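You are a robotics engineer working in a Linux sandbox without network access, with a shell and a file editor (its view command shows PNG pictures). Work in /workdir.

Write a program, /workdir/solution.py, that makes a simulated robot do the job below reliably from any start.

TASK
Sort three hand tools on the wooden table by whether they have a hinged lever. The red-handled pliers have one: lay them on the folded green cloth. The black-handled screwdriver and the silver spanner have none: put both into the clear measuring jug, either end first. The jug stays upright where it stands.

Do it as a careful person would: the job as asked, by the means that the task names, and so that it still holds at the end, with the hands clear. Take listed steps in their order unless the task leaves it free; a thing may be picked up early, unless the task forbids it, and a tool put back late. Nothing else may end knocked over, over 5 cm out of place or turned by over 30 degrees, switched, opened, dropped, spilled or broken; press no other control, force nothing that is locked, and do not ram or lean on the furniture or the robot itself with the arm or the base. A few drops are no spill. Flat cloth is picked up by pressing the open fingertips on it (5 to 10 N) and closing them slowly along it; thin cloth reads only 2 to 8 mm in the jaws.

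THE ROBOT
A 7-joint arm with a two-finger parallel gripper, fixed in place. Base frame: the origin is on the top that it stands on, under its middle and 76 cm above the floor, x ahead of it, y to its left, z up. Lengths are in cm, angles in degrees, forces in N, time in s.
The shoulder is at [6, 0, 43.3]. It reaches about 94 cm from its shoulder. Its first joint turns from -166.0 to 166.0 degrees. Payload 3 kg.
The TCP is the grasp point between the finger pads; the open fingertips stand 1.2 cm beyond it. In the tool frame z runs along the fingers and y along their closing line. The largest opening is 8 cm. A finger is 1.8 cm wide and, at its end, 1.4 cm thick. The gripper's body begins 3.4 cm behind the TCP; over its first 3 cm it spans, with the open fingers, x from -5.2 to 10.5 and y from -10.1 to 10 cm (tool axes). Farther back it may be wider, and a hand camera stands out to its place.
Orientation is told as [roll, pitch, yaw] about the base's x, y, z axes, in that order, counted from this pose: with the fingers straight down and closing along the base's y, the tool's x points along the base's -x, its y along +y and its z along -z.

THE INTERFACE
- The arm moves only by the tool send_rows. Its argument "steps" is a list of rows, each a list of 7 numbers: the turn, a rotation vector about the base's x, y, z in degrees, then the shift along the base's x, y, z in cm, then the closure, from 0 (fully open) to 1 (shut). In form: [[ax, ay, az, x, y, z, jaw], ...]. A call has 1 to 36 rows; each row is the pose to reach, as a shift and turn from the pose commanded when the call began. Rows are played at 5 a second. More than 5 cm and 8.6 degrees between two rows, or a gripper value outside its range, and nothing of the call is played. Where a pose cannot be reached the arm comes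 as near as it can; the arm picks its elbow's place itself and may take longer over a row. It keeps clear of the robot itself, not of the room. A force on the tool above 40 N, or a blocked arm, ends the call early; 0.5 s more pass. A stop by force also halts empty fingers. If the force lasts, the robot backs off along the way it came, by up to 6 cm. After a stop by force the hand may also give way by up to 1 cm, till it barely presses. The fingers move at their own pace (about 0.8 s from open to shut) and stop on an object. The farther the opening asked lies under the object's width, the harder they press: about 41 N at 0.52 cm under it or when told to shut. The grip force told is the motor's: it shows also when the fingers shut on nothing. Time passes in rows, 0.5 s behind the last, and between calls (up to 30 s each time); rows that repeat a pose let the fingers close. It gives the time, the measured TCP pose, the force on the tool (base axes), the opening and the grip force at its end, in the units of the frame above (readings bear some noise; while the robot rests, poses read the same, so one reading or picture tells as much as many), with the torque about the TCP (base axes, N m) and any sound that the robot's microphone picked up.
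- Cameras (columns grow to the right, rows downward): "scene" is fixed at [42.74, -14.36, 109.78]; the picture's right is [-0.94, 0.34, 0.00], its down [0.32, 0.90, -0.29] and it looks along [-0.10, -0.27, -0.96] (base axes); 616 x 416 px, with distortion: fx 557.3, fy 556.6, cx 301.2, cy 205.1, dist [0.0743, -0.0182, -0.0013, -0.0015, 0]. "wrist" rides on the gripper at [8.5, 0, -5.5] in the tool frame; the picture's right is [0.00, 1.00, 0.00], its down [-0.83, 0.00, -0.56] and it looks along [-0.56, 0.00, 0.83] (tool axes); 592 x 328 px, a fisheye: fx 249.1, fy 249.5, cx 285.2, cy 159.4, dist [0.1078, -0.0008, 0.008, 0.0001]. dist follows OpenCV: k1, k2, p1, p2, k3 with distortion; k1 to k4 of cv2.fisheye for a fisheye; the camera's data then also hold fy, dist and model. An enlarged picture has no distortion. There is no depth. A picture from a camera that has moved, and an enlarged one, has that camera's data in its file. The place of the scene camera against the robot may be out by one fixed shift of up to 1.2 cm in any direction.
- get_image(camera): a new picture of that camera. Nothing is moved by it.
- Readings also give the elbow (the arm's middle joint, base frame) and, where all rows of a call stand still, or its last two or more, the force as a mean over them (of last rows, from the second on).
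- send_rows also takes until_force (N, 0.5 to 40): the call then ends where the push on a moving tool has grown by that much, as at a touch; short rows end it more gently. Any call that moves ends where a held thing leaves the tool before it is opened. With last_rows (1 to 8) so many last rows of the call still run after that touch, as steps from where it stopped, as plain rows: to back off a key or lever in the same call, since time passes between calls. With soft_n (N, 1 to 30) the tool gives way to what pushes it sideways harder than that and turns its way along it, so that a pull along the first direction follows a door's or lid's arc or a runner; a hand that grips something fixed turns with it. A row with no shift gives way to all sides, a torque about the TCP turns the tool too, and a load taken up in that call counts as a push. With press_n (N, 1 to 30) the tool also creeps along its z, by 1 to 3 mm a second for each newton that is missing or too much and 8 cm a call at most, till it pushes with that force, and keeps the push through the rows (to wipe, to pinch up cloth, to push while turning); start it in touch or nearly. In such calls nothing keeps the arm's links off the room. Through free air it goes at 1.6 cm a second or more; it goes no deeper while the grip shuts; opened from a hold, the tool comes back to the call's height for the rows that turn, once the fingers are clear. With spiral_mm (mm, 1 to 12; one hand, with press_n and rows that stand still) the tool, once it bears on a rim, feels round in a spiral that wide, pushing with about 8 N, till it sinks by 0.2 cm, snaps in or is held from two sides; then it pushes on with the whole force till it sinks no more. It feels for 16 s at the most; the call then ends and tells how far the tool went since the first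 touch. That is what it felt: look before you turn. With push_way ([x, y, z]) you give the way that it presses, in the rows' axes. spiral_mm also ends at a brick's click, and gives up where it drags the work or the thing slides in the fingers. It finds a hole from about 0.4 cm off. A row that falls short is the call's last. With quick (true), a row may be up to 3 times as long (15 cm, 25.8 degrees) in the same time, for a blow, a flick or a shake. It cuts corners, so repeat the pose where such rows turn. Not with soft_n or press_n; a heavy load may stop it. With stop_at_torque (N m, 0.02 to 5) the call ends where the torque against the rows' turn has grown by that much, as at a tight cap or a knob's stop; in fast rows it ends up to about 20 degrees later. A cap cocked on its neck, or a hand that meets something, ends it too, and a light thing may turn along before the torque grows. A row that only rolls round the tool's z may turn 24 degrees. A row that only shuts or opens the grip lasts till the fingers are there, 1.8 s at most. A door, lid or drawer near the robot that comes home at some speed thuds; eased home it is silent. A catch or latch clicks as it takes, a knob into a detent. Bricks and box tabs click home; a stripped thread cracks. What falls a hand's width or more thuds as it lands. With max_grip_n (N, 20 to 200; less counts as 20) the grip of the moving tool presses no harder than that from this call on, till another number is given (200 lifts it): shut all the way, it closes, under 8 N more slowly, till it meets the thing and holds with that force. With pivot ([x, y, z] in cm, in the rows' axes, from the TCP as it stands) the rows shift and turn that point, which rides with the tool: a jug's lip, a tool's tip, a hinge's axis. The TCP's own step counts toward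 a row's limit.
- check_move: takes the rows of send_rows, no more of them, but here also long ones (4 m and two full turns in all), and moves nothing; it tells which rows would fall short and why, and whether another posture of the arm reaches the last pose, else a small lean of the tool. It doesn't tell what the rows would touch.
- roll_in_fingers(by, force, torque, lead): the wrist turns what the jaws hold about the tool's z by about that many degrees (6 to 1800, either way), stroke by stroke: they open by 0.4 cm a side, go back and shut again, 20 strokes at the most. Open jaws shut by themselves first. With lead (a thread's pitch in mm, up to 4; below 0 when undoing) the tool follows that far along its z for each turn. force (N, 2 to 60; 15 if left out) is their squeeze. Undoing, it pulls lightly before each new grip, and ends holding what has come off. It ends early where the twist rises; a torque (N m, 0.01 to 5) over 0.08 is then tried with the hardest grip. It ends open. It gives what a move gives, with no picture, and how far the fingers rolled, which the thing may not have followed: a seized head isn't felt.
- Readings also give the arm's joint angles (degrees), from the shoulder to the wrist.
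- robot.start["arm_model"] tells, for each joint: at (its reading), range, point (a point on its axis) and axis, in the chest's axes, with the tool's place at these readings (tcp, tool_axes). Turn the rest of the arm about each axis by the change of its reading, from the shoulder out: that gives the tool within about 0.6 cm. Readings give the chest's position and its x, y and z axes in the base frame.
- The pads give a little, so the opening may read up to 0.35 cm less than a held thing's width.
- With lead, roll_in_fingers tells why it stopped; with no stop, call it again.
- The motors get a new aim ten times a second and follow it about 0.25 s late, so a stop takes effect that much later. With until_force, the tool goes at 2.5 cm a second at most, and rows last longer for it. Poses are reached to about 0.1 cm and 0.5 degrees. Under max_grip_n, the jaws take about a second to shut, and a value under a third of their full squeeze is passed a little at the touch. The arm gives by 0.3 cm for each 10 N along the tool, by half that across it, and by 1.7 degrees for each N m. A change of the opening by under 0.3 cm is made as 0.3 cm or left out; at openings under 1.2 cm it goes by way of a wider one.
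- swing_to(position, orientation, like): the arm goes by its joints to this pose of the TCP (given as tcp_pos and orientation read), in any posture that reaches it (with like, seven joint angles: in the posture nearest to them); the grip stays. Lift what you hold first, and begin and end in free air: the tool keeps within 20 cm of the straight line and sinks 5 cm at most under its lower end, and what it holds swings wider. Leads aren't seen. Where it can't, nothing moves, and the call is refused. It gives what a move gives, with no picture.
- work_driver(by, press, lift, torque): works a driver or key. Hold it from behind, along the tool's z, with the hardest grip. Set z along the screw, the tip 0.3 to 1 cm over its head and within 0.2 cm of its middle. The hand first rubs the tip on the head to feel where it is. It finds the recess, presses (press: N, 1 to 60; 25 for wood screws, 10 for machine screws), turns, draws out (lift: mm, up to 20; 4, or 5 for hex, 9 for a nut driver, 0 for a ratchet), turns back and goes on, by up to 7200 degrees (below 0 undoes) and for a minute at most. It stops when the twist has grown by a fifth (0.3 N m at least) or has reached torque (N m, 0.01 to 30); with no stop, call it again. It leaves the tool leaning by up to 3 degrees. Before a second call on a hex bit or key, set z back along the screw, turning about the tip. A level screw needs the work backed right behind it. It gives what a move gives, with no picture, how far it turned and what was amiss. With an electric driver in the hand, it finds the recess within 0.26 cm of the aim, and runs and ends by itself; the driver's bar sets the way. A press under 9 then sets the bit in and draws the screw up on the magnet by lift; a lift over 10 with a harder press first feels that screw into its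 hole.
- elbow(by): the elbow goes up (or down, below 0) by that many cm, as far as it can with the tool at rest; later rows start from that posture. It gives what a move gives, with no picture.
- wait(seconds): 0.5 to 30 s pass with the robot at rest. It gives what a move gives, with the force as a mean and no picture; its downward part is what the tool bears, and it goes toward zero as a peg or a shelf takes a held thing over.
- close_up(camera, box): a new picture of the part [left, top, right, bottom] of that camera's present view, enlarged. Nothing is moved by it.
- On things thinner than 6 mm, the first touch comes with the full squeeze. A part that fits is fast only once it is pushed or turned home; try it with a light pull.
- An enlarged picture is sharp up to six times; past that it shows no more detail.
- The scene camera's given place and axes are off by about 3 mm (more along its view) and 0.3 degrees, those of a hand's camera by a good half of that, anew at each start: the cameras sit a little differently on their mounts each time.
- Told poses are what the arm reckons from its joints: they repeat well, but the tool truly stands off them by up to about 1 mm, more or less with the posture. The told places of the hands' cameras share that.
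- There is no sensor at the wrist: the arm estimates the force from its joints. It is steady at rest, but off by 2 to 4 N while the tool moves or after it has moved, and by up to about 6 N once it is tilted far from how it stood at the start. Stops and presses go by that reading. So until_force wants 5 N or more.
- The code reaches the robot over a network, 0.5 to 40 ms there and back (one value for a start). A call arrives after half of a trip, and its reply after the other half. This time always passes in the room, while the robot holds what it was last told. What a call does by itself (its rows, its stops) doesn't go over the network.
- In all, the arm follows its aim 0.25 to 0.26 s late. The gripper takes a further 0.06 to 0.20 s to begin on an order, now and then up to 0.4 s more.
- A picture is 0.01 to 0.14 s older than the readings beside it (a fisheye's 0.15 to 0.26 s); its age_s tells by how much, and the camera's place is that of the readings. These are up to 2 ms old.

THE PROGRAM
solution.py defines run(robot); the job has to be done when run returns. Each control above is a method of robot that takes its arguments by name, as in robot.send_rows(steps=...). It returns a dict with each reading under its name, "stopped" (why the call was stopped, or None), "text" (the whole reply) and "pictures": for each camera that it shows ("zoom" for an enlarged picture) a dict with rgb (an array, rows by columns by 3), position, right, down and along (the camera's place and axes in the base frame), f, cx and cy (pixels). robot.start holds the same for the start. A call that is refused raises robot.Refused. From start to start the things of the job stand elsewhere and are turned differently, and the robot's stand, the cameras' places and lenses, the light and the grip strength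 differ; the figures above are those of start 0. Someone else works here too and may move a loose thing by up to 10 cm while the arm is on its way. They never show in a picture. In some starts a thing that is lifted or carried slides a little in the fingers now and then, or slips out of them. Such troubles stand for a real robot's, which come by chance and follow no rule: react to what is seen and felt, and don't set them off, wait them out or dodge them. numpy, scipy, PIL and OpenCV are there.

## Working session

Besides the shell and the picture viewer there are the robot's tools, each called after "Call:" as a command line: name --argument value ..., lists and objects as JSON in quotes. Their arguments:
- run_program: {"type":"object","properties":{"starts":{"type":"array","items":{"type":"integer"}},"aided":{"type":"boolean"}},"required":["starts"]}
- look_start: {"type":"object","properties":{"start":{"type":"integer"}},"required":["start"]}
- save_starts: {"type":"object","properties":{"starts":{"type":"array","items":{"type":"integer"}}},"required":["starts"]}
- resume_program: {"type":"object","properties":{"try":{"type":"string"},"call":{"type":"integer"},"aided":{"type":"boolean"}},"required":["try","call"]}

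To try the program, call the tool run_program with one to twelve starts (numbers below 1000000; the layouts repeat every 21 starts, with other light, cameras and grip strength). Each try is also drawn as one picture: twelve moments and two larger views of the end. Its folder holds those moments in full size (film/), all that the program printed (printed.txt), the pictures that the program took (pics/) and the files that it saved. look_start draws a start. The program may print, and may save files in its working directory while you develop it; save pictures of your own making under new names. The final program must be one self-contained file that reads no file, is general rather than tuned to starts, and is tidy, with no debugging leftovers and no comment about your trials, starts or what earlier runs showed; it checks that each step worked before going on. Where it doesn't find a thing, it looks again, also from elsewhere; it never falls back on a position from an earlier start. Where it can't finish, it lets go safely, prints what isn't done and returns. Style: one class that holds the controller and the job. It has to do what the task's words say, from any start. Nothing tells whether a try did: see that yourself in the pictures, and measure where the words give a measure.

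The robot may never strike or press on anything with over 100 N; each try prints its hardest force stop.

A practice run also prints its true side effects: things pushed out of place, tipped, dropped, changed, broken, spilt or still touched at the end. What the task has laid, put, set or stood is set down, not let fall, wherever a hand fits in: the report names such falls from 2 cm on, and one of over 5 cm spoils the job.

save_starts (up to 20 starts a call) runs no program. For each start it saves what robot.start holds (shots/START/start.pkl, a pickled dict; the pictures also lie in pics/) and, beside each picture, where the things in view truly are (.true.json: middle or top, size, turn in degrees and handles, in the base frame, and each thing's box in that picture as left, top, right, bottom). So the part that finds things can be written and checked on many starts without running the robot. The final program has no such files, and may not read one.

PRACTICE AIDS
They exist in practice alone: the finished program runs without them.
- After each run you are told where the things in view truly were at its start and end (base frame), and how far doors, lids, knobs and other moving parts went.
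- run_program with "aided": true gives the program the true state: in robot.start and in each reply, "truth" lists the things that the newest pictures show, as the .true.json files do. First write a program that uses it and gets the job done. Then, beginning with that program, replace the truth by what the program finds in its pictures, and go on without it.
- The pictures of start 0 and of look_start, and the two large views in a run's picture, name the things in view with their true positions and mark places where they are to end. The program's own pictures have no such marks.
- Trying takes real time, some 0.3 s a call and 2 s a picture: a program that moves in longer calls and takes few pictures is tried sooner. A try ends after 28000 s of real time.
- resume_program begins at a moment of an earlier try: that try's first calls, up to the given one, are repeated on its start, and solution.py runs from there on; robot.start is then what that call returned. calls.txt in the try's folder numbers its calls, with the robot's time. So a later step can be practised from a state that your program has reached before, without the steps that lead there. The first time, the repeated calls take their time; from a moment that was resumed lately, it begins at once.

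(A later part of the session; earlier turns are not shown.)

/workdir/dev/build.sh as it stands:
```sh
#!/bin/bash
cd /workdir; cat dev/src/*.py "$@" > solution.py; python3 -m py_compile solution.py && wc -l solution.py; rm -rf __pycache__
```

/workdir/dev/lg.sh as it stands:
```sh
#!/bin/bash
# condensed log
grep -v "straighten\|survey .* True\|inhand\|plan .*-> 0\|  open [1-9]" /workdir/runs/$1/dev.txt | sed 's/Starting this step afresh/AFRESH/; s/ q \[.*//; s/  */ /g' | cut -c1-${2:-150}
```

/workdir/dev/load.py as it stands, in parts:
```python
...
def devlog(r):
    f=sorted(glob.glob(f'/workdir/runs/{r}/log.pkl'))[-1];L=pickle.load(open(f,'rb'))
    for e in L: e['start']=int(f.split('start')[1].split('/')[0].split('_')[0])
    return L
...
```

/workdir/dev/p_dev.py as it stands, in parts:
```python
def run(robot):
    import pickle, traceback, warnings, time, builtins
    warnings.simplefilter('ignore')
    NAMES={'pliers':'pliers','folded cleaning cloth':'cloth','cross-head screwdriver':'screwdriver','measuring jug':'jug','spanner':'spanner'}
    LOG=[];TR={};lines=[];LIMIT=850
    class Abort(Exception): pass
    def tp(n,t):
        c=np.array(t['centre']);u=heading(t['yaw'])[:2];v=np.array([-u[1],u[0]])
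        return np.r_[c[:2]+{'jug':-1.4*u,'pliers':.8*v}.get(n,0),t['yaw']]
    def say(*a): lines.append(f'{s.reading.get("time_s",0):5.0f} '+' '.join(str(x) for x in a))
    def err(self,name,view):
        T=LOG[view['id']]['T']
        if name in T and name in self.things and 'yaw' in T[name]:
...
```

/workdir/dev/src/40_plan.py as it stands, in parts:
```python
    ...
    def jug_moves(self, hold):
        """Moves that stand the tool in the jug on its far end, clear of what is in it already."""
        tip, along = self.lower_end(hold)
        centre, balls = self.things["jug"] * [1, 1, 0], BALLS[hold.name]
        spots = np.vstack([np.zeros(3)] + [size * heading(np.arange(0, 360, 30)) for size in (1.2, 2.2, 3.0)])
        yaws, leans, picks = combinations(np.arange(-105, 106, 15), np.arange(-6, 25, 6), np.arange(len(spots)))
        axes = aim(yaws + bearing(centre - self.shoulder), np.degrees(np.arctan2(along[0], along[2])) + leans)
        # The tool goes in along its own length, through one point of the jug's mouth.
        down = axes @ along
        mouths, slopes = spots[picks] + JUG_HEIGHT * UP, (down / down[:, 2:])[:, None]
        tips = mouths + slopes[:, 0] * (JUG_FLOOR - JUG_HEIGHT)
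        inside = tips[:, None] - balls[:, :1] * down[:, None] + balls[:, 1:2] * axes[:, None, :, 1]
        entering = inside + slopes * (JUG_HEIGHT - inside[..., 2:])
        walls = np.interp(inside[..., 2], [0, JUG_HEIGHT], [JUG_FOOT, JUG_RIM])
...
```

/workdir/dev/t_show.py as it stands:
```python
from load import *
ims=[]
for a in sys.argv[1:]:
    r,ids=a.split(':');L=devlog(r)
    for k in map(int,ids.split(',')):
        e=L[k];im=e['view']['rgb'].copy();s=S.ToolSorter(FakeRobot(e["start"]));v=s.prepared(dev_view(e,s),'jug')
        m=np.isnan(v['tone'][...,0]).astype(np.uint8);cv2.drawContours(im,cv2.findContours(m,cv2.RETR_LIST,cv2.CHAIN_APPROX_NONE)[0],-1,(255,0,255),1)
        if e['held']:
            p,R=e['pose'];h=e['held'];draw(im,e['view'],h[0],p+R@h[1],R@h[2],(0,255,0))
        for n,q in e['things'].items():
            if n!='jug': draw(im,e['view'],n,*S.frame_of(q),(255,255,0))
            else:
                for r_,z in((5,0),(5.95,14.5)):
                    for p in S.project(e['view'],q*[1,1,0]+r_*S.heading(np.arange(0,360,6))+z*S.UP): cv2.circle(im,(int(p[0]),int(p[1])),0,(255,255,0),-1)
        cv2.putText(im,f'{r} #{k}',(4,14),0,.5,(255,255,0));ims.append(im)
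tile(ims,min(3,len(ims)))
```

```bash
cd /workdir/dev; sed -i 's/np.arange(-105, 106, 15), np.arange(-6, 25, 6), np.arange(len(spots)))/np.arange(-105, 106, 15), [-6, 0, 6, 12], np.arange(len(spots)))/' src/40_plan.py; sed -i 's/LIMIT=850/LIMIT=1200/' p_dev.py; cd ..; dev/build.sh dev/p_dev.py; python -c "import solution"
```

```text
1698 solution.py
```

Call:
run_program --starts '[10,32,35,1,5,6,8,12,36,17,18,40]' --aided true

```text
start 10: the program ran to its end; ended at 375 s after 270 calls; force stops 0; side effects: none; picture: runs/025_start10/film.png
truly, at the start (base frame, cm): pliers middle [38.1, 50.8, 0.8], turned -75.0 degrees; folded cleaning cloth middle [22.3, 20.4, 1.0], turned 141.0 degrees; cross-head screwdriver middle [27.8, 74.1, 1.4], turned 4.0 degrees; measuring jug middle [70.2, 66.6, 7.3], turned 54.0 degrees; spanner middle [47.0, 61.3, 0.4], turned -68.0 degrees
truly, at the end (base frame, cm): pliers middle [23.7, 19.1, 2.8], turned -132.0 degrees; folded cleaning cloth middle [22.4, 20.4, 1.0], turned 141.0 degrees; cross-head screwdriver middle [69.2, 65.8, 8.5], turned -131.0 degrees; measuring jug middle [70.2, 66.6, 7.3], turned 55.0 degrees; spanner middle [71.7, 63.9, 8.6], turned 172.0 degrees; ball bearing middle [46.8, 75.6, 0.8], turned 45.0 degrees; yellow parts tray middle [48.1, 79.2, 1.1], turned 45.0 degrees; ball bearing middle [51.6, 80.7, 0.8], turned 45.0 degrees
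truly, parts that move: track link turns from 0 (shut) to 50 (open) degrees: -0 at the start, -0 to -0 on the way, -0 at the end; track link turns from 0 (shut) to 50 (open) degrees: -0 at the start, -0 to -0 on the way, -0 at the end; track link turns from 0 (shut) to 50 (open) degrees: -0 at the start, -0 to -0 on the way, -0 at the end; track link turns from 0 (shut) to 50 (open) degrees: -0 at the start, -0 to -0 on the way, -0 at the end; track link turns from 0 (shut) to 50 (open) degrees: -0 at the start, -0 to -0 on the way, -0 at the end; track link turns from 0 (shut) to 50 (open) degrees: 0 at the start, 0 to 0 on the way, 0 at the end; track link turns from 0 (shut) to 50 (open) degrees: 0 at the start, 0 to 0 on the way, 0 at the end; track link turns from 0 (shut) to 50 (open) degrees: 0 at the start, 0 to 0 on the way, 0 at the end
  375 end ['pliers', 'screwdriver', 'spanner'] real 392

start 32: the program ran to its end; ended at 460 s after 322 calls; force stops 0; side effects: none; picture: runs/025_start32/film.png
truly, at the start (base frame, cm): pliers middle [66.3, 19.1, 0.8], turned -71.0 degrees; folded cleaning cloth middle [28.6, -2.7, 1.0], turned 68.0 degrees; cross-head screwdriver middle [78.2, 31.2, 1.4], turned -87.0 degrees; measuring jug middle [99.2, -0.8, 7.3], turned -24.0 degrees; spanner middle [77.0, -2.0, 0.4], turned -158.0 degrees
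truly, at the end (base frame, cm): pliers middle [27.5, -3.7, 2.8], turned -76.0 degrees; folded cleaning cloth middle [28.6, -2.7, 1.0], turned 68.0 degrees; cross-head screwdriver middle [96.9, 0.9, 8.6], turned 25.0 degrees; measuring jug middle [99.2, -0.8, 7.3], turned -23.0 degrees; spanner middle [95.9, -2.5, 8.6], turned 51.0 degrees; ball bearing middle [86.5, 20.4, 0.8], turned 0.0 degrees; ball bearing middle [93.6, 20.6, 0.8], turned 0.0 degrees; yellow parts tray middle [90.0, 22.0, 1.1], turned 0.0 degrees; ball bearing middle [90.4, 24.0, 0.8], turned 0.0 degrees
truly, parts that move: track link turns from 0 (shut) to 50 (open) degrees: -0 at the start, -0 to -0 on the way, -0 at the end; track link turns from 0 (shut) to 50 (open) degrees: -0 at the start, -0 to -0 on the way, -0 at the end; track link turns from 0 (shut) to 50 (open) degrees: -0 at the start, -0 to -0 on the way, -0 at the end; track link turns from 0 (shut) to 50 (open) degrees: -0 at the start, -0 to -0 on the way, -0 at the end; track link turns from 0 (shut) to 50 (open) degrees: -0 at the start, -0 to -0 on the way, -0 at the end; track link turns from 0 (shut) to 50 (open) degrees: 0 at the start, 0 to 0 on the way, 0 at the end; track link turns from 0 (shut) to 50 (open) degrees: 0 at the start, 0 to 0 on the way, 0 at the end; track link turns from 0 (shut) to 50 (open) degrees: 0 at the start, 0 to 0 on the way, 0 at the end
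118 Starting this step afresh: the pliers slipped out of the fingers.
161 Starting this step afresh: the fingers did not get the pliers.
262 Starting this step afresh: the spanner slipped out of the fingers.
  460 end ['pliers', 'screwdriver', 'spanner'] real 474

start 35: the program ran to its end; ended at 327 s after 230 calls; force stops 0; side effects: none; picture: runs/025_start35/film.png
truly, at the start (base frame, cm): pliers middle [43.3, 35.1, 0.8], turned -48.0 degrees; folded cleaning cloth middle [24.5, 20.4, 1.0], turned 123.0 degrees; cross-head screwdriver middle [24.8, 65.0, 1.4], turned 148.0 degrees; measuring jug middle [52.4, 56.9, 7.3], turned -72.0 degrees; spanner middle [43.1, 47.4, 0.4], turned 135.0 degrees; filter basket lid middle [-4.8, 73.3, 16.5], turned to 10.8 degrees (shut 0.0, open 120.0); track link middle [2.0, 44.3, 1.4], turned to 0.0 degrees (shut 0.0, open 50.0); track link middle [-0.5, 46.5, 1.4], turned to 0.0 degrees (shut 0.0, open 50.0); front right wheel middle [-11.8, 59.1, 7.5], turned to -0.0 degrees (shut 0.0, open 360.0); track link middle [1.1, 40.6, 1.4], turned to 0.0 degrees (shut 0.0, open 50.0); track link middle [4.8, 39.1, 1.4], turned to 0.0 degrees (shut 0.0, open 50.0); track link middle [1.2, 38.2, 1.4], turned to 0.0 degrees (shut 0.0, open 50.0); pump seal screw middle [-21.0, 43.0, 10.6], turned to 0.0 degrees (shut 0.0, open 720.0); bagged ball bearing middle [8.8, 46.4, 0.5], turned 65.0 degrees; bagged ball bearing middle [7.7, 48.7, 0.5], turned 45.0 degrees; track link middle [7.1, 36.5, 1.4], turned to -0.0 degrees (shut 0.0, open 50.0)
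truly, at the end (base frame, cm): pliers middle [23.7, 21.0, 2.8], turned -117.0 degrees; folded cleaning cloth middle [24.5, 20.4, 1.0], turned 123.0 degrees; cross-head screwdriver middle [53.2, 59.8, 8.7], turned -51.0 degrees; measuring jug middle [52.4, 56.9, 7.3], turned -71.0 degrees; spanner middle [51.2, 60.8, 8.2], turned -60.0 degrees; ball bearing middle [39.7, 68.5, 0.8], turned 45.0 degrees; yellow parts tray middle [41.0, 72.1, 1.1], turned 45.0 degrees; ball bearing middle [39.9, 73.8, 0.8], turned 45.0 degrees; ball bearing middle [44.6, 73.7, 0.8], turned 45.0 degrees
truly, parts that move: filter basket lid turns from 0 (shut) to 120 (open) degrees: 10.8 at the start, 10.8 to 10.8 on the way, 10.8 at the end; track link turns from 0 (shut) to 50 (open) degrees: 0 at the start, 0 to 0 on the way, 0 at the end; track link turns from 0 (shut) to 50 (open) degrees: 0 at the start, 0 to 0 on the way, 0 at the end; front right wheel turns from 0 (shut) to 360 (open) degrees: -0 at the start, -0 to -0 on the way, -0 at the end; track link turns from 0 (shut) to 50 (open) degrees: 0 at the start, 0 to 0 on the way, 0 at the end; track link turns from 0 (shut) to 50 (open) degrees: 0 at the start, 0 to 0 on the way, 0 at the end; track link turns from 0 (shut) to 50 (open) degrees: 0 at the start, 0 to 0 on the way, 0 at the end; pump seal screw turns from 0 (shut) to 720 (open) degrees: 0 at the start, 0 to 0 on the way, 0 at the end
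  327 end ['pliers', 'screwdriver', 'spanner'] real 362

start 1: the program ran to its end; ended at 503 s after 361 calls; force stops 0; side effects: none; picture: runs/025_start1/film.png
truly, at the start (base frame, cm): pliers middle [47.2, 3.8, 0.8], turned 89.0 degrees; folded cleaning cloth middle [26.2, 5.2, 1.0], turned 23.0 degrees; cross-head screwdriver middle [52.1, 29.1, 1.4], turned -74.0 degrees; measuring jug middle [78.4, 3.1, 7.3], turned -117.0 degrees; spanner middle [58.8, -4.6, 0.4], turned 143.0 degrees; right hood latch middle [26.4, 60.0, 34.6], turned to 0.0 degrees (shut 90.0, open 0.0); filter basket lid middle [48.4, 55.2, 16.5], turned to 10.8 degrees (shut 0.0, open 120.0); bagged ball bearing middle [41.6, 26.6, 0.5], turned 39.0 degrees; bagged ball bearing middle [39.0, 26.6, 0.5], turned 20.0 degrees; bagged ball bearing middle [39.9, 29.0, 0.5], turned 0.0 degrees; track link middle [32.7, 29.9, 1.4], turned to 0.0 degrees (shut 0.0, open 50.0); zip bag of bearings middle [40.9, 30.1, 0.4]; track link middle [31.0, 24.2, 1.4], turned to 0.0 degrees (shut 0.0, open 50.0); track link middle [30.8, 20.8, 1.4], turned to -0.0 degrees (shut 0.0, open 50.0); track link middle [32.5, 33.2, 1.4], turned to 0.0 degrees (shut 0.0, open 50.0); track link middle [29.4, 27.9, 1.4], turned to 0.0 degrees (shut 0.0, open 50.0)
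truly, at the end (base frame, cm): pliers middle [26.1, 6.4, 2.8], turned -127.0 degrees; folded cleaning cloth middle [26.2, 5.2, 1.0], turned 23.0 degrees; cross-head screwdriver middle [79.6, 4.9, 8.6], turned -61.0 degrees; measuring jug middle [78.4, 3.1, 7.3], turned -117.0 degrees; spanner middle [80.6, 7.5, 8.5], turned -119.0 degrees; ball bearing middle [76.5, 20.4, 0.8], turned 0.0 degrees; yellow parts tray middle [80.0, 22.0, 1.1], turned 0.0 degrees; ball bearing middle [80.4, 24.0, 0.8], turned 0.0 degrees; ball bearing middle [83.6, 20.6, 0.8], turned 0.0 degrees
truly, parts that move: right hood latch turns from 90 (shut) to 0 (open) degrees: 0 at the start, 0 to 0 on the way, 0 at the end; filter basket lid turns from 0 (shut) to 120 (open) degrees: 10.8 at the start, 10.8 to 10.8 on the way, 10.8 at the end; track link turns from 0 (shut) to 50 (open) degrees: 0 at the start, 0 to 0 on the way, 0 at the end; track link turns from 0 (shut) to 50 (open) degrees: 0 at the start, 0 to 0 on the way, 0 at the end; track link turns from 0 (shut) to 50 (open) degrees: -0 at the start, -0 to -0 on the way, -0 at the end; track link turns from 0 (shut) to 50 (open) degrees: 0 at the start, 0 to 0 on the way, 0 at the end; track link turns from 0 (shut) to 50 (open) degrees: 0 at the start, 0 to 0 on the way, 0 at the end; track link turns from 0 (shut) to 50 (open) degrees: -0 at the start, -0 to -0 on the way, -0 at the end
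106 Starting this step afresh: the fingers did not get the pliers.
206 Starting this step afresh: the spanner slipped out of the fingers.
245 Starting this step afresh: the spanner slipped out of the fingers.
  503 end ['pliers', 'screwdriver', 'spanner'] real 531

start 5: the program ran to its end; ended at 549 s after 399 calls; force stops 0; side effects: none; picture: runs/025_start5/film.png
truly, at the start (base frame, cm): pliers middle [49.3, -5.4, 0.8], turned 89.0 degrees; folded cleaning cloth middle [35.0, 3.3, 1.0], turned 174.0 degrees; cross-head screwdriver middle [60.2, 28.5, 1.4], turned -68.0 degrees; measuring jug middle [93.5, 6.8, 7.3], turned 23.0 degrees; spanner middle [79.5, -10.2, 0.4], turned 175.0 degrees
truly, at the end (base frame, cm): pliers middle [36.0, 4.0, 2.8], turned 174.0 degrees; folded cleaning cloth middle [35.0, 3.3, 1.0], turned 174.0 degrees; cross-head screwdriver middle [90.9, 6.6, 8.4], turned 51.0 degrees; measuring jug middle [93.5, 6.8, 7.3], turned 23.0 degrees; spanner middle [94.8, 6.3, 8.5], turned -160.0 degrees; ball bearing middle [76.5, 20.4, 0.8], turned 0.0 degrees; ball bearing middle [83.6, 20.6, 0.8], turned 0.0 degrees; yellow parts tray middle [80.0, 22.0, 1.1], turned 0.0 degrees; ball bearing middle [80.4, 24.0, 0.8], turned 0.0 degrees; pan-head screw middle [92.5, 19.5, 0.9], turned 8.0 degrees; pan-head screw middle [92.7, 24.1, 0.9], turned -10.0 degrees; red parts tray middle [95.5, 22.0, 1.1], turned 0.0 degrees; spare wheel middle [81.5, 33.5, 0.9], turned 0.0 degrees; pan-head screw middle [98.5, 20.1, 0.9], turned -14.0 degrees
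truly, parts that move: track link turns from 0 (shut) to 50 (open) degrees: -0 at the start, -0 to -0 on the way, -0 at the end; track link turns from 0 (shut) to 50 (open) degrees: -0 at the start, -0 to -0 on the way, -0 at the end; track link turns from 0 (shut) to 50 (open) degrees: -0 at the start, -0 to -0 on the way, -0 at the end; track link turns from 0 (shut) to 50 (open) degrees: 0 at the start, 0 to 0 on the way, 0 at the end; track link turns from 0 (shut) to 50 (open) degrees: 0 at the start, 0 to 0 on the way, 0 at the end; track link turns from 0 (shut) to 50 (open) degrees: 0 at the start, 0 to 0 on the way, 0 at the end; track link turns from 0 (shut) to 50 (open) degrees: 0 at the start, 0 to 0 on the way, 0 at the end; filter basket lid turns from 0 (shut) to 120 (open) degrees: 10.8 at the start, 10.8 to 10.8 on the way, 10.8 at the end
111 Starting this step afresh: the pliers slipped out of the fingers.
159 Starting this step afresh: the fingers did not get the pliers.
205 Starting this step afresh: the pliers slipped out of the fingers.
298 Starting this step afresh: the spanner slipped out of the fingers.
  549 end ['pliers', 'screwdriver', 'spanner'] real 578

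start 6: the program ran to its end; ended at 821 s after 601 calls; force stops 0; side effects: none; picture: runs/025_start6/film.png
truly, at the start (base frame, cm): pliers middle [41.7, 35.5, 0.8], turned -74.0 degrees; folded cleaning cloth middle [20.4, 17.0, 1.0], turned 31.0 degrees; cross-head screwdriver middle [39.2, 55.5, 1.4], turned -129.0 degrees; measuring jug middle [58.3, 66.0, 7.3], turned -40.0 degrees; spanner middle [50.4, 46.1, 0.4], turned 149.0 degrees; right hood latch middle [-20.2, 64.6, 34.6], turned to 0.0 degrees (shut 90.0, open 0.0); filter basket lid middle [-1.2, 76.8, 16.5], turned to 10.8 degrees (shut 0.0, open 120.0); front right wheel middle [-8.3, 62.7, 7.5], turned to -0.0 degrees (shut 0.0, open 360.0); pump seal screw middle [-17.5, 46.6, 10.6], turned to 0.0 degrees (shut 0.0, open 720.0); pump grille middle [-23.6, 52.5, 15.6], turned 45.0 degrees; hood safety button middle [-20.5, 64.9, 15.1], slid to -0.0 (shut 0.0, open 0.3); track link middle [3.0, 50.0, 1.4], turned to 0.0 degrees (shut 0.0, open 50.0); track link middle [5.6, 47.8, 1.4], turned to 0.0 degrees (shut 0.0, open 50.0); track link middle [-0.8, 48.9, 1.4], turned to -0.0 degrees (shut 0.0, open 50.0); pump impeller middle [-23.6, 52.5, 13.8], turned to 0.0 degrees (shut 0.0, open 360.0); track link middle [4.6, 44.1, 1.4], turned to 0.0 degrees (shut 0.0, open 50.0)
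truly, at the end (base frame, cm): pliers middle [21.7, 16.5, 2.8], turned -156.0 degrees; folded cleaning cloth middle [20.5, 17.0, 1.0], turned 31.0 degrees; cross-head screwdriver middle [39.0, 55.3, 1.4], turned -128.0 degrees; measuring jug middle [57.8, 67.3, 7.3], turned -54.0 degrees; spanner middle [52.7, 57.2, 1.2], turned -56.0 degrees; ball bearing middle [43.2, 72.0, 0.8], turned 45.0 degrees; ball bearing middle [48.1, 77.2, 0.8], turned 45.0 degrees; yellow parts tray middle [44.6, 75.7, 1.1], turned 45.0 degrees; ball bearing middle [43.4, 77.3, 0.8], turned 45.0 degrees; pan-head screw middle [55.1, 82.7, 0.9], turned 53.0 degrees
truly, parts that move: right hood latch turns from 90 (shut) to 0 (open) degrees: 0 at the start, 0 to 0 on the way, 0 at the end; filter basket lid turns from 0 (shut) to 120 (open) degrees: 10.8 at the start, 10.8 to 10.8 on the way, 10.8 at the end; front right wheel turns from 0 (shut) to 360 (open) degrees: -0 at the start, -0 to -0 on the way, -0 at the end; pump seal screw turns from 0 (shut) to 720 (open) degrees: 0 at the start, 0 to 0 on the way, 0 at the end; hood safety button slides from 0 (shut) to 3 (open) mm: -0 at the start, -0 to -0 on the way, -0 at the end; track link turns from 0 (shut) to 50 (open) degrees: 0 at the start, 0 to 0 on the way, 0 at the end; track link turns from 0 (shut) to 50 (open) degrees: 0 at the start, 0 to 0 on the way, 0 at the end; track link turns from 0 (shut) to 50 (open) degrees: -0 at the start, -0 to -0 on the way, -0 at the end
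108 Starting this step afresh: the fingers did not get the pliers.
152 Starting this step afresh: the pliers slipped out of the fingers.
263 Starting this step afresh: the spanner slipped out of the fingers.
312 Starting this step afresh: the spanner did not show where it was seen before.
325 Starting this step afresh: the spanner did not show where it was seen before.
338 Starting this step afresh: the spanner did not show where it was seen before.
350 Starting this step afresh: the spanner did not show where it was seen before.
363 Starting this step afresh: the spanner did not show where it was seen before.
376 Starting this step afresh: the spanner did not show where it was seen before.
401 Starting this step afresh: the fingers did not get the spanner.
426 Starting this step afresh: the spanner did not show where it was seen before.
438 Starting this step afresh: the spanner did not show where it was seen before.
452 Starting this step afresh: the spanner did not show where it was seen before.
464 Starting this step afresh: the spanner did not show where it was seen before.
477 Starting this step afresh: the spanner did not show where it was seen before.
490 Starting this step afresh: the spanner did not show where it was seen before.
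515 Starting this step afresh: the fingers did not get the spanner.
544 Starting this step afresh: the spanner did not show where it was seen before.
569 Starting this step afresh: the fingers did not get the spanner.
610 Starting this step afresh: the fingers did not get the spanner.
655 Starting this step afresh: the fingers did not get the spanner.
698 Starting this step afresh: the fingers did not get the spanner.
728 Starting this step afresh: the spanner did not show where it was seen before.
737 Starting this step afresh: the spanner did not show where it was seen before.
751 Starting this step afresh: the spanner did not show where it was seen before.
765 Starting this step afresh: the spanner did not show where it was seen before.
779 Starting this step afresh: the spanner did not show where it was seen before.
792 Starting this step afresh: the spanner did not show where it was seen before.
819 Starting this step afresh: the fingers did not get the spanner.
821 Not done: the spanner could not be brought to the jug.
821 Not done: the screwdriver could not be brought to the jug.
  821 end ['pliers'] real 838

start 8: the program ran to its end; ended at 327 s after 231 calls; force stops 0; side effects: none; picture: runs/025_start8/film.png
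truly, at the start (base frame, cm): pliers middle [47.4, 4.9, 0.8], turned 60.0 degrees; folded cleaning cloth middle [25.7, 3.2, 1.0], turned 24.0 degrees; cross-head screwdriver middle [71.5, 26.9, 1.4], turned -88.0 degrees; measuring jug middle [91.1, -0.5, 7.3], turned 131.0 degrees; spanner middle [68.8, 1.0, 0.4], turned -104.0 degrees; track link middle [41.0, 24.2, 1.4], turned to 0.0 degrees (shut 0.0, open 50.0); track link middle [39.4, 27.9, 1.4], turned to 0.0 degrees (shut 0.0, open 50.0); track link middle [37.9, 26.1, 1.4], turned to 0.0 degrees (shut 0.0, open 50.0); pump seal screw middle [25.5, 45.3, 10.6], turned to 0.0 degrees (shut 0.0, open 720.0); track link middle [40.8, 20.8, 1.4], turned to -0.0 degrees (shut 0.0, open 50.0); track link middle [42.7, 29.9, 1.4], turned to 0.0 degrees (shut 0.0, open 50.0); track link middle [35.2, 27.6, 1.4], turned to 0.0 degrees (shut 0.0, open 50.0); track link middle [33.8, 26.3, 1.4], turned to 0.0 degrees (shut 0.0, open 50.0); track link middle [37.7, 18.7, 1.4], turned to -0.0 degrees (shut 0.0, open 50.0); track link middle [42.5, 33.2, 1.4], turned to 0.0 degrees (shut 0.0, open 50.0); track link middle [39.0, 35.1, 1.4], turned to -0.0 degrees (shut 0.0, open 50.0)
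truly, at the end (base frame, cm): pliers middle [26.9, 2.9, 2.8], turned 54.0 degrees; folded cleaning cloth middle [25.7, 3.2, 1.0], turned 24.0 degrees; cross-head screwdriver middle [91.8, -1.9, 8.5], turned 90.0 degrees; measuring jug middle [91.1, -0.5, 7.3], turned 131.0 degrees; spanner middle [94.6, -1.7, 8.5], turned -162.0 degrees; ball bearing middle [86.5, 20.4, 0.8], turned 0.0 degrees; yellow parts tray middle [90.0, 22.0, 1.1], turned 0.0 degrees; ball bearing middle [93.6, 20.6, 0.8], turned 0.0 degrees; ball bearing middle [90.4, 24.0, 0.8], turned 0.0 degrees
truly, parts that move: track link turns from 0 (shut) to 50 (open) degrees: 0 at the start, 0 to 0 on the way, 0 at the end; track link turns from 0 (shut) to 50 (open) degrees: 0 at the start, 0 to 0 on the way, 0 at the end; track link turns from 0 (shut) to 50 (open) degrees: 0 at the start, 0 to 0 on the way, 0 at the end; pump seal screw turns from 0 (shut) to 720 (open) degrees: 0 at the start, 0 to 0 on the way, 0 at the end; track link turns from 0 (shut) to 50 (open) degrees: -0 at the start, -0 to -0 on the way, -0 at the end; track link turns from 0 (shut) to 50 (open) degrees: 0 at the start, 0 to 0 on the way, 0 at the end; track link turns from 0 (shut) to 50 (open) degrees: 0 at the start, 0 to 0 on the way, 0 at the end; track link turns from 0 (shut) to 50 (open) degrees: 0 at the start, 0 to 0 on the way, 0 at the end
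  327 end ['pliers', 'screwdriver', 'spanner'] real 339

start 12: the program ran to its end; ended at 398 s after 289 calls; force stops 0; side effects: none; picture: runs/025_start12/film.png
truly, at the start (base frame, cm): pliers middle [62.2, -10.0, 0.8], turned -173.0 degrees; folded cleaning cloth middle [26.9, -8.2, 1.0], turned -178.0 degrees; cross-head screwdriver middle [67.4, 18.5, 1.4], turned -8.0 degrees; measuring jug middle [92.8, -1.0, 7.3], turned -85.0 degrees; spanner middle [62.8, 4.0, 0.4], turned -85.0 degrees
truly, at the end (base frame, cm): pliers middle [26.3, -8.1, 2.8], turned -90.0 degrees; folded cleaning cloth middle [26.9, -8.2, 1.0], turned -178.0 degrees; cross-head screwdriver middle [92.8, 0.3, 8.6], turned 108.0 degrees; measuring jug middle [92.8, -1.0, 7.3], turned -85.0 degrees; spanner middle [95.0, 1.3, 8.5], turned -149.0 degrees; ball bearing middle [86.5, 15.4, 0.8], turned 0.0 degrees; yellow parts tray middle [90.0, 17.0, 1.1], turned 0.0 degrees; ball bearing middle [90.4, 19.0, 0.8], turned 0.0 degrees; ball bearing middle [93.6, 15.6, 0.8], turned 0.0 degrees
truly, parts that move: track link turns from 0 (shut) to 50 (open) degrees: -0 at the start, -0 to -0 on the way, -0 at the end; track link turns from 0 (shut) to 50 (open) degrees: -0 at the start, -0 to -0 on the way, -0 at the end; track link turns from 0 (shut) to 50 (open) degrees: -0 at the start, -0 to -0 on the way, -0 at the end; track link turns from 0 (shut) to 50 (open) degrees: -0 at the start, -0 to -0 on the way, -0 at the end; track link turns from 0 (shut) to 50 (open) degrees: -0 at the start, -0 to -0 on the way, -0 at the end; track link turns from 0 (shut) to 50 (open) degrees: 0 at the start, 0 to 0 on the way, 0 at the end; filter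 basket lid turns from 0 (shut) to 120 (open) degrees: 10.8 at the start, 10.8 to 10.8 on the way, 10.8 at the end; filter basket catch turns from 90 (shut) to 0 (open) degrees: 0 at the start, 0 to 0 on the way, 0 at the end
162 Starting this step afresh: the spanner slipped out of the fingers.
202 Starting this step afresh: the fingers did not get the spanner.
  398 end ['pliers', 'screwdriver', 'spanner'] real 411

start 36: the program ran to its end; ended at 525 s after 356 calls; force stops 0; side effects: none; picture: runs/025_start36/film.png
truly, at the start (base frame, cm): pliers middle [34.5, 47.7, 0.8], turned 118.0 degrees; folded cleaning cloth middle [18.8, 14.0, 1.0], turned -140.0 degrees; cross-head screwdriver middle [20.4, 82.5, 1.4], turned -56.0 degrees; measuring jug middle [58.3, 71.1, 7.3], turned 49.0 degrees; spanner middle [62.6, 50.3, 0.4], turned 41.0 degrees; right hood latch middle [-16.7, 68.2, 34.6], turned to 0.0 degrees (shut 90.0, open 0.0); pump grille middle [-20.1, 56.0, 15.6], turned 45.0 degrees; cleaner hood middle [-27.2, 63.3, 23.8], turned to 80.0 degrees (shut 0.0, open 100.0); pump impeller middle [-20.1, 56.0, 13.8], turned to 0.0 degrees (shut 0.0, open 360.0); pump seal screw middle [-14.0, 50.1, 10.6], turned to 0.0 degrees (shut 0.0, open 720.0); hood safety button middle [-17.0, 68.5, 15.1], slid to -0.0 (shut 0.0, open 0.3); front right wheel middle [-4.8, 66.2, 7.5], turned to -0.0 degrees (shut 0.0, open 360.0); track link middle [-2.9, 46.3, 1.4], turned to -0.0 degrees (shut 0.0, open 50.0); track link middle [-5.8, 43.1, 1.4], turned to -0.0 degrees (shut 0.0, open 50.0); track link middle [-0.2, 49.5, 1.4], turned to -0.0 degrees (shut 0.0, open 50.0); track link middle [-8.7, 40.0, 1.4], turned to -0.0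 degrees (shut 0.0, open 50.0)
truly, at the end (base frame, cm): pliers middle [18.9, 13.2, 2.8], turned -5.0 degrees; folded cleaning cloth middle [18.8, 14.0, 1.0], turned -140.0 degrees; cross-head screwdriver middle [57.3, 70.2, 8.5], turned -63.0 degrees; measuring jug middle [58.2, 71.1, 7.3], turned 49.0 degrees; spanner middle [58.1, 73.1, 8.6], turned -107.0 degrees; ball bearing middle [46.8, 75.6, 0.8], turned 45.0 degrees; yellow parts tray middle [48.1, 79.2, 1.1], turned 45.0 degrees; ball bearing middle [47.0, 80.9, 0.8], turned 45.0 degrees; ball bearing middle [51.6, 80.7, 0.8], turned 45.0 degrees
truly, parts that move: right hood latch turns from 90 (shut) to 0 (open) degrees: 0 at the start, 0 to 0 on the way, 0 at the end; cleaner hood turns from 0 (shut) to 100 (open) degrees: 80 at the start, 80 to 80 on the way, 80 at the end; pump impeller turns from 0 (shut) to 360 (open) degrees: 0 at the start, 0 to 0 on the way, 0 at the end; pump seal screw turns from 0 (shut) to 720 (open) degrees: 0 at the start, 0 to 0 on the way, 0 at the end; hood safety button slides from 0 (shut) to 3 (open) mm: -0 at the start, -0 to -0 on the way, -0 at the end; front right wheel turns from 0 (shut) to 360 (open) degrees: -0 at the start, -0 to -0 on the way, -0 at the end; track link turns from 0 (shut) to 50 (open) degrees: -0 at the start, -0 to -0 on the way, -0 at the end; track link turns from 0 (shut) to 50 (open) degrees: -0 at the start, -0 to -0 on the way, -0 at the end
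191 Starting this step afresh: the spanner slipped out of the fingers.
407 Starting this step afresh: the jug did not show where it was seen before.
  525 end ['pliers', 'screwdriver', 'spanner'] real 514

start 17: the program ran to its end; ended at 473 s after 352 calls; force stops 0; side effects: none; picture: runs/025_start17/film.png
truly, at the start (base frame, cm): pliers middle [55.8, 0.3, 0.8], turned 101.0 degrees; folded cleaning cloth middle [24.9, -2.6, 1.0], turned -5.0 degrees; cross-head screwdriver middle [65.5, 17.6, 1.4], turned -164.0 degrees; measuring jug middle [95.6, -2.5, 7.3], turned 20.0 degrees; spanner middle [71.9, -5.0, 0.4], turned -153.0 degrees
truly, at the end (base frame, cm): pliers middle [26.0, -2.7, 2.8], turned 43.0 degrees; folded cleaning cloth middle [24.9, -2.6, 1.0], turned -4.0 degrees; cross-head screwdriver middle [93.7, -2.5, 8.5], turned -113.0 degrees; measuring jug middle [95.5, -2.5, 7.3], turned 20.0 degrees; spanner middle [95.7, -2.9, 8.1], turned -166.0 degrees; ball bearing middle [81.5, 20.4, 0.8], turned 0.0 degrees; ball bearing middle [88.6, 20.6, 0.8], turned 0.0 degrees; yellow parts tray middle [85.0, 22.0, 1.1], turned 0.0 degrees; ball bearing middle [85.4, 24.0, 0.8], turned 0.0 degrees; pan-head screw middle [97.5, 19.5, 0.9], turned 8.0 degrees
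truly, parts that move: track link turns from 0 (shut) to 50 (open) degrees: -0 at the start, -0 to -0 on the way, -0 at the end; track link turns from 0 (shut) to 50 (open) degrees: -0 at the start, -0 to -0 on the way, -0 at the end; track link turns from 0 (shut) to 50 (open) degrees: -0 at the start, -0 to -0 on the way, -0 at the end; track link turns from 0 (shut) to 50 (open) degrees: -0 at the start, -0 to -0 on the way, -0 at the end; track link turns from 0 (shut) to 50 (open) degrees: -0 at the start, -0 to -0 on the way, -0 at the end; track link turns from 0 (shut) to 50 (open) degrees: 0 at the start, 0 to 0 on the way, 0 at the end; track link turns from 0 (shut) to 50 (open) degrees: 0 at the start, 0 to 0 on the way, 0 at the end; track link turns from 0 (shut) to 50 (open) degrees: 0 at the start, 0 to 0 on the way, 0 at the end
220 Starting this step afresh: the fingers did not get the spanner.
  473 end ['pliers', 'screwdriver', 'spanner'] real 471

start 18: the program ran to its end; ended at 347 s after 235 calls; force stops 0; side effects: none; picture: runs/025_start18/film.png
truly, at the start (base frame, cm): pliers middle [59.8, -2.6, 0.8], turned 109.0 degrees; folded cleaning cloth middle [38.7, 8.2, 1.0], turned -82.0 degrees; cross-head screwdriver middle [61.9, 17.8, 1.4], turned 81.0 degrees; measuring jug middle [80.1, -5.1, 7.3], turned -66.0 degrees; spanner middle [76.6, 25.9, 0.4], turned -65.0 degrees
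truly, at the end (base frame, cm): pliers middle [40.1, 8.7, 2.8], turned -176.0 degrees; folded cleaning cloth middle [38.7, 8.2, 1.0], turned -82.0 degrees; cross-head screwdriver middle [78.5, -2.4, 8.7], turned -135.0 degrees; measuring jug middle [80.1, -5.1, 7.3], turned -66.0 degrees; spanner middle [81.7, -2.5, 8.5], turned -131.0 degrees; ball bearing middle [86.5, 20.4, 0.8], turned 0.0 degrees
truly, parts that move: track link turns from 0 (shut) to 50 (open) degrees: -0 at the start, -0 to -0 on the way, -0 at the end; track link turns from 0 (shut) to 50 (open) degrees: -0 at the start, -0 to -0 on the way, -0 at the end; track link turns from 0 (shut) to 50 (open) degrees: -0 at the start, -0 to -0 on the way, -0 at the end; track link turns from 0 (shut) to 50 (open) degrees: 0 at the start, 0 to 0 on the way, 0 at the end; track link turns from 0 (shut) to 50 (open) degrees: -0 at the start, -0 to -0 on the way, -0 at the end; track link turns from 0 (shut) to 50 (open) degrees: 0 at the start, 0 to 0 on the way, 0 at the end; track link turns from 0 (shut) to 50 (open) degrees: 0 at the start, 0 to 0 on the way, 0 at the end; track link turns from 0 (shut) to 50 (open) degrees: 0 at the start, 0 to 0 on the way, 0 at the end
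  347 end ['pliers', 'screwdriver', 'spanner'] real 378

start 40: the program ran to its end; ended at 427 s after 299 calls; force stops 0; side effects: none; picture: runs/025_start40/film.png
truly, at the start (base frame, cm): pliers middle [45.6, 38.3, 0.8], turned -90.0 degrees; folded cleaning cloth middle [28.6, 24.4, 1.0], turned 75.0 degrees; cross-head screwdriver middle [28.6, 52.8, 1.4], turned -34.0 degrees; measuring jug middle [61.9, 64.7, 7.3], turned 96.0 degrees; spanner middle [51.1, 53.9, 0.4], turned -28.0 degrees; pump grille middle [-23.6, 52.5, 15.6], turned 45.0 degrees; pump seal screw middle [-17.5, 46.6, 10.6], turned to 0.0 degrees (shut 0.0, open 720.0); pump impeller middle [-23.6, 52.5, 13.8], turned to 0.0 degrees (shut 0.0, open 360.0); hood safety button middle [-20.5, 64.9, 15.1], slid to -0.0 (shut 0.0, open 0.3); front right wheel middle [-8.3, 62.7, 7.5], turned to -0.0 degrees (shut 0.0, open 360.0); cleaner hood middle [-30.8, 59.7, 23.8], turned to 80.0 degrees (shut 0.0, open 100.0); filter basket lid middle [-1.2, 76.8, 16.5], turned to 10.8 degrees (shut 0.0, open 120.0); track link middle [-0.8, 48.9, 1.4], turned to -0.0 degrees (shut 0.0, open 50.0); track link middle [3.0, 50.0, 1.4], turned to 0.0 degrees (shut 0.0, open 50.0); track link middle [5.6, 47.8, 1.4], turned to 0.0 degrees (shut 0.0, open 50.0); track link middle [4.6, 44.1, 1.4], turned to 0.0 degrees (shut 0.0, open 50.0)
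truly, at the end (base frame, cm): pliers middle [28.6, 25.7, 2.8], turned -152.0 degrees; folded cleaning cloth middle [28.6, 24.4, 1.0], turned 75.0 degrees; cross-head screwdriver middle [63.4, 63.8, 8.6], turned -80.0 degrees; measuring jug middle [61.9, 64.7, 7.3], turned 96.0 degrees; spanner middle [61.5, 65.2, 8.3], turned -69.0 degrees; ball bearing middle [43.2, 72.0, 0.8], turned 45.0 degrees; yellow parts tray middle [44.6, 75.7, 1.1], turned 45.0 degrees; ball bearing middle [48.1, 77.2, 0.8], turned 45.0 degrees; ball bearing middle [43.4, 77.3, 0.8], turned 45.0 degrees
truly, parts that move: pump seal screw turns from 0 (shut) to 720 (open) degrees: 0 at the start, 0 to 0 on the way, 0 at the end; pump impeller turns from 0 (shut) to 360 (open) degrees: 0 at the start, 0 to 0 on the way, 0 at the end; hood safety button slides from 0 (shut) to 3 (open) mm: -0 at the start, -0 to -0 on the way, -0 at the end; front right wheel turns from 0 (shut) to 360 (open) degrees: -0 at the start, -0 to -0 on the way, -0 at the end; cleaner hood turns from 0 (shut) to 100 (open) degrees: 80 at the start, 80 to 80 on the way, 80 at the end; filter basket lid turns from 0 (shut) to 120 (open) degrees: 10.8 at the start, 10.8 to 10.8 on the way, 10.8 at the end; track link turns from 0 (shut) to 50 (open) degrees: -0 at the start, -0 to -0 on the way, -0 at the end; track link turns from 0 (shut) to 50 (open) degrees: 0 at the start, 0 to 0 on the way, 0 at the end
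165 Starting this step afresh: the fingers did not get the spanner.
  427 end ['pliers', 'screwdriver', 'spanner'] real 443
```

```bash
cd /workdir; dev/lg.sh 025_start6 140 | awk '$1>235 && $1<430' | grep -v "plan\|AFRESH"; grep inhand runs/025_start6/dev.txt | tail -3; cd dev; cat > /tmp/a.py <<'E'
import sys;sys.path.insert(0,'/workdir/dev')
from load import *
L=devlog('025_start6')
for k,e in enumerate(L):
    if 255<e['t']<330: print(k,round(e['t']),e['camera'][0],e['stack'][-1],end='; ')
print([e['T']['spanner'] for e in L if e['t']>270][0])
E
python /tmp/a.py
```

```text
 240 confirm spanner #34 True 0.84 0.84 [ 0.14 -0.18 -0.93]
 248 open 0.0 gap 1.82 [56.8 42.3 1.5] tilt 37
 263 open 0.0 gap 0.0 [56.3 60.5 32.4] tilt 8
 263 release spanner [ 56.8 56.3 -83.5] z 32.4
 273 TRUTH moved jug [58.3, 66.0, 7.3] -40.0 -> [57.8, 67.2, 7.3] -55.0
 273 spot jug #35 True 0.67 [0. 0.1 0. ]
 279 leaning spanner #35 0.11 top [51.6 69.9 16. ] true [50.2, 55.9, 1.2]
 279 in_place spanner -> False
 287 spot spanner #39 True 0.63 [ -0.82 -0.24 -175. ]
 296 spot spanner #40 True 0.6 [ 0.84 -0.04 -6.27]
 312 confirm spanner #43 False 0.43 0.44 [ 0.21 0.66 176.52]
 325 confirm spanner #45 False 0.55 0.58 [0.65 0.91 0.6 ]
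 338 confirm spanner #47 False 0.44 0.5 [ -0.15 0.62 178.5 ]
 350 confirm spanner #49 False 0.53 0.54 [0.71 0.86 0.8 ]
 363 confirm spanner #51 False 0.42 0.49 [ 0.37 0.63 178.47]
 376 confirm spanner #53 False 0.5 0.55 [0.7 0.88 0.9 ]
 388 confirm spanner #55 True 0.4 0.49 [1.43 0.62 0.65]
 396 open 0.0 gap 0.41 [51.4 54.6 1.3] tilt 0
 401 TRUTH moved spanner [50.2, 55.9, 1.2] -67.0 -> [50.7, 56.1, 1.2] -67.0
 409 spot spanner #57 True 0.64 [0.69 0.91 1.43]
 426 confirm spanner #60 False 0.42 0.46 [ -0.71 0.59 179.6 ]
  205   inhand pliers #29 [-0. -0. -0.] gap 4.74
  207   inhand pliers #30 [-0.   0.1 -0. ] gap 4.74
  213   inhand pliers #31 [-0.1  0.  -0. ] gap 4.74
35 273 w find; 36 276 w stereo_pictures; 37 279 w stereo_pictures; 38 279 s moved_things; 39 287 w find; 40 296 w find; 41 299 w stereo_pictures; 42 302 w stereo_pictures; 43 312 w take; 44 312 s moved_things; 45 325 w take; 46 325 s moved_things; {'name': 'spanner', 'centre': [50.2, 55.9, 1.2], 'size': [17.4, 3.0, 0.9], 'yaw': -67.0, 'tilt': 90, 'foot_top_z': [-0.6, 3.0], 'handles': [[50.3, 55.8, 1.2]]}
```

```bash
cd /workdir/dev; python t_show.py 025_start6:40,43,55; cd ..; dev/lg.sh 025_start6 110 | awk '$1>430' | grep "open\|TRUTH"; grep -h "open 0.0.*gap 0.0\|release" runs/02[345]*/dev.txt | grep -A1 "gap 0.0" | grep release | awk '{print $3,$NF}' | tr '\n' ';'
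```

```text
 510 open 0.0 gap 0.37 [52.4 53.6 1.3] tilt 0
 515 TRUTH moved spanner [50.7, 56.1, 1.2] -67.0 -> [51.1, 56.3, 1.2] -66.0
 564 open 0.0 gap 0.41 [52.1 55.2 1.5] tilt 18
 569 TRUTH moved spanner [51.1, 56.3, 1.2] -66.0 -> [51.5, 56.4, 1.2] -63.0
 650 open 0.0 gap 0.41 [53.3 54.7 1.5] tilt 18
 655 TRUTH moved spanner [51.5, 56.4, 1.2] -63.0 -> [52.0, 56.7, 1.2] -60.0
 693 open 0.0 gap 0.49 [56.8 49.5 1.3] tilt 0
 698 TRUTH moved spanner [52.0, 56.7, 1.2] -60.0 -> [52.4, 57.0, 1.2] -59.0
 814 open 0.0 gap 0.53 [57. 51. 1.5] tilt 18
spanner 30.3;spanner 6.5;spanner 16.6;spanner 1.5;pliers 9.8;pliers 1.6;pliers 10.9;pliers 11.3;pliers 10.0;spanner 6.2;spanner 5.5;spanner 6.1;spanner 16.7;spanner 1.5;pliers 9.9;pliers 3.6;spanner 7.4;spanner 6.6;spanner 1.5;pliers 6.6;pliers 6.5;spanner 6.9;pliers 16.4;spanner 32.4;
```

View /workdir/dev/v.png

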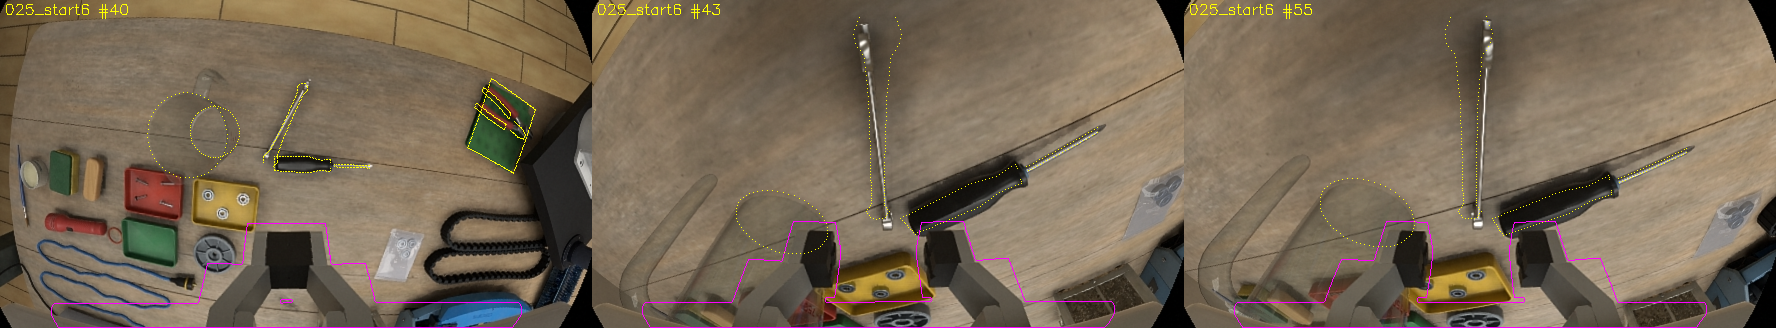

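```bash
cd /workdir; grep "spot spanner" runs/025_start6/dev.txt | awk '$1>270{printf "%s %s; ",$5,$6}'; echo; awk '$2>275 && $2<282' runs/025_start6/calls.txt | head -5; sed -n '195,200p' runs/025_start6/calls.txt | cut -c1-120; for r in 025_start32 025_start1 025_start5 025_start12 025_start17 025_start40 025_start6; do dev/lg.sh $r 120 | grep -B2 -A3 "did not get" | grep -v "plan\|AFRESH" | head -4 | awk -v r=$r '{print r,$0}' | cut -c10-130; done
```

```text
True 0.63; True 0.6; True 0.64; True 0.65; True 0.65; True 0.66; True 0.68; True 0.67; 
209 275.9 s wait
210 275.9 s get_image
211 277.8 s send_rows
212 278.8 s wait
213 278.8 s get_image
195 258.9 s send_rows
196 259.0 s check_move
197 261.1 s send_rows
198 263.1 s send_rows
199 263.1 s check_move
200 265.2 s send_rows
32  152 FOLLOW short stopped in row 9: the force on the tool changed by as much a [58.6 8.4 1.9] goal [58.5 8.3 1.6] F [1
32  156 open 0.0 gap 0.0 [58.6 8.4 2. ] tilt 35
32  161 TRUTH moved pliers [57.5, 8.9, 0.8] -74.0 -> [54.3, 11.4, 0.8] -94.0
32  172 spot pliers #24 True 0.91 [ 0.26 0.54 -6.22]
1  96 confirm pliers #17 True 0.93 0.88 [0.02 0.16 0.28]
1  100 FOLLOW short stopped in row 6: the force on the tool changed by as much a [46.2 4.4 2.9] goal [46.3 4.4 1.6] F [-0
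1  106 TRUTH moved pliers [47.2, 3.8, 0.8] 89.0 -> [44.0, 8.6, 0.8] 115.0
1  115 spot pliers #19 True 0.92 [ 0.11 0.14 -0.08]
5  148 confirm pliers #23 True 0.92 0.94 [ 0.58 -0.08 0.04]
5  153 FOLLOW short stopped in row 6: the force on the tool changed by as much a [48.2 -7.9 2.8] goal [48.1 -7.9 1.5] F [
5  159 TRUTH moved pliers [48.6, -5.4, 0.8] 96.0 -> [55.9, -0.1, 0.8] 135.0
5  169 spot pliers #25 True 0.9 [ 0.66 0.77 -12.88]
12  190 confirm spanner #28 True 0.91 0.89 [ 0.02 0.13 -0.28]
12  197 open 0.0 gap 0.0 [63.1 3.7 1.5] tilt 18
12  202 TRUTH moved spanner [62.9, 4.0, 0.4] -85.0 -> [57.9, 1.7, 0.4] -83.0
12  211 spot spanner #30 True 0.89 [ 0.2 -0.09 0.34]
17  208 confirm spanner #28 True 0.61 0.41 [ 0.11 -0.1 -0.7 ]
17  215 open 0.0 gap 0.0 [67.6 -5. 1.5] tilt 37
17  220 TRUTH moved spanner [60.1, -5.1, 0.4] -179.0 -> [67.4, -9.5, 0.4] -178.0
17  229 spot spanner #30 True 0.75 [ 0.17 -0.45 -1.66]
40  152 confirm spanner #23 True 0.68 0.63 [ 0.02 -0.07 -0.85]
40  160 open 0.0 gap 0.0 [44.4 57.5 1.5] tilt 31
40  165 TRUTH moved spanner [51.1, 53.9, 0.4] -28.0 -> [46.1, 51.4, 0.4] -29.0
40  173 spot spanner #25 True 0.77 [-0.1 0.14 1.23]
6  98 confirm pliers #17 True 0.92 0.92 [ 0.21 -0.08 0.31]
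6  102 FOLLOW short stopped in row 7: the force on the tool changed by as much a [42.6 34.9 2.6] goal [42.6 34.9 1.6] F [
6  108 TRUTH moved pliers [41.7, 35.5, 0.8] -74.0 -> [34.9, 36.4, 0.8] -78.0
6  116 spot pliers #19 True 0.89 [ 0.79 0.75 -13.11]
```

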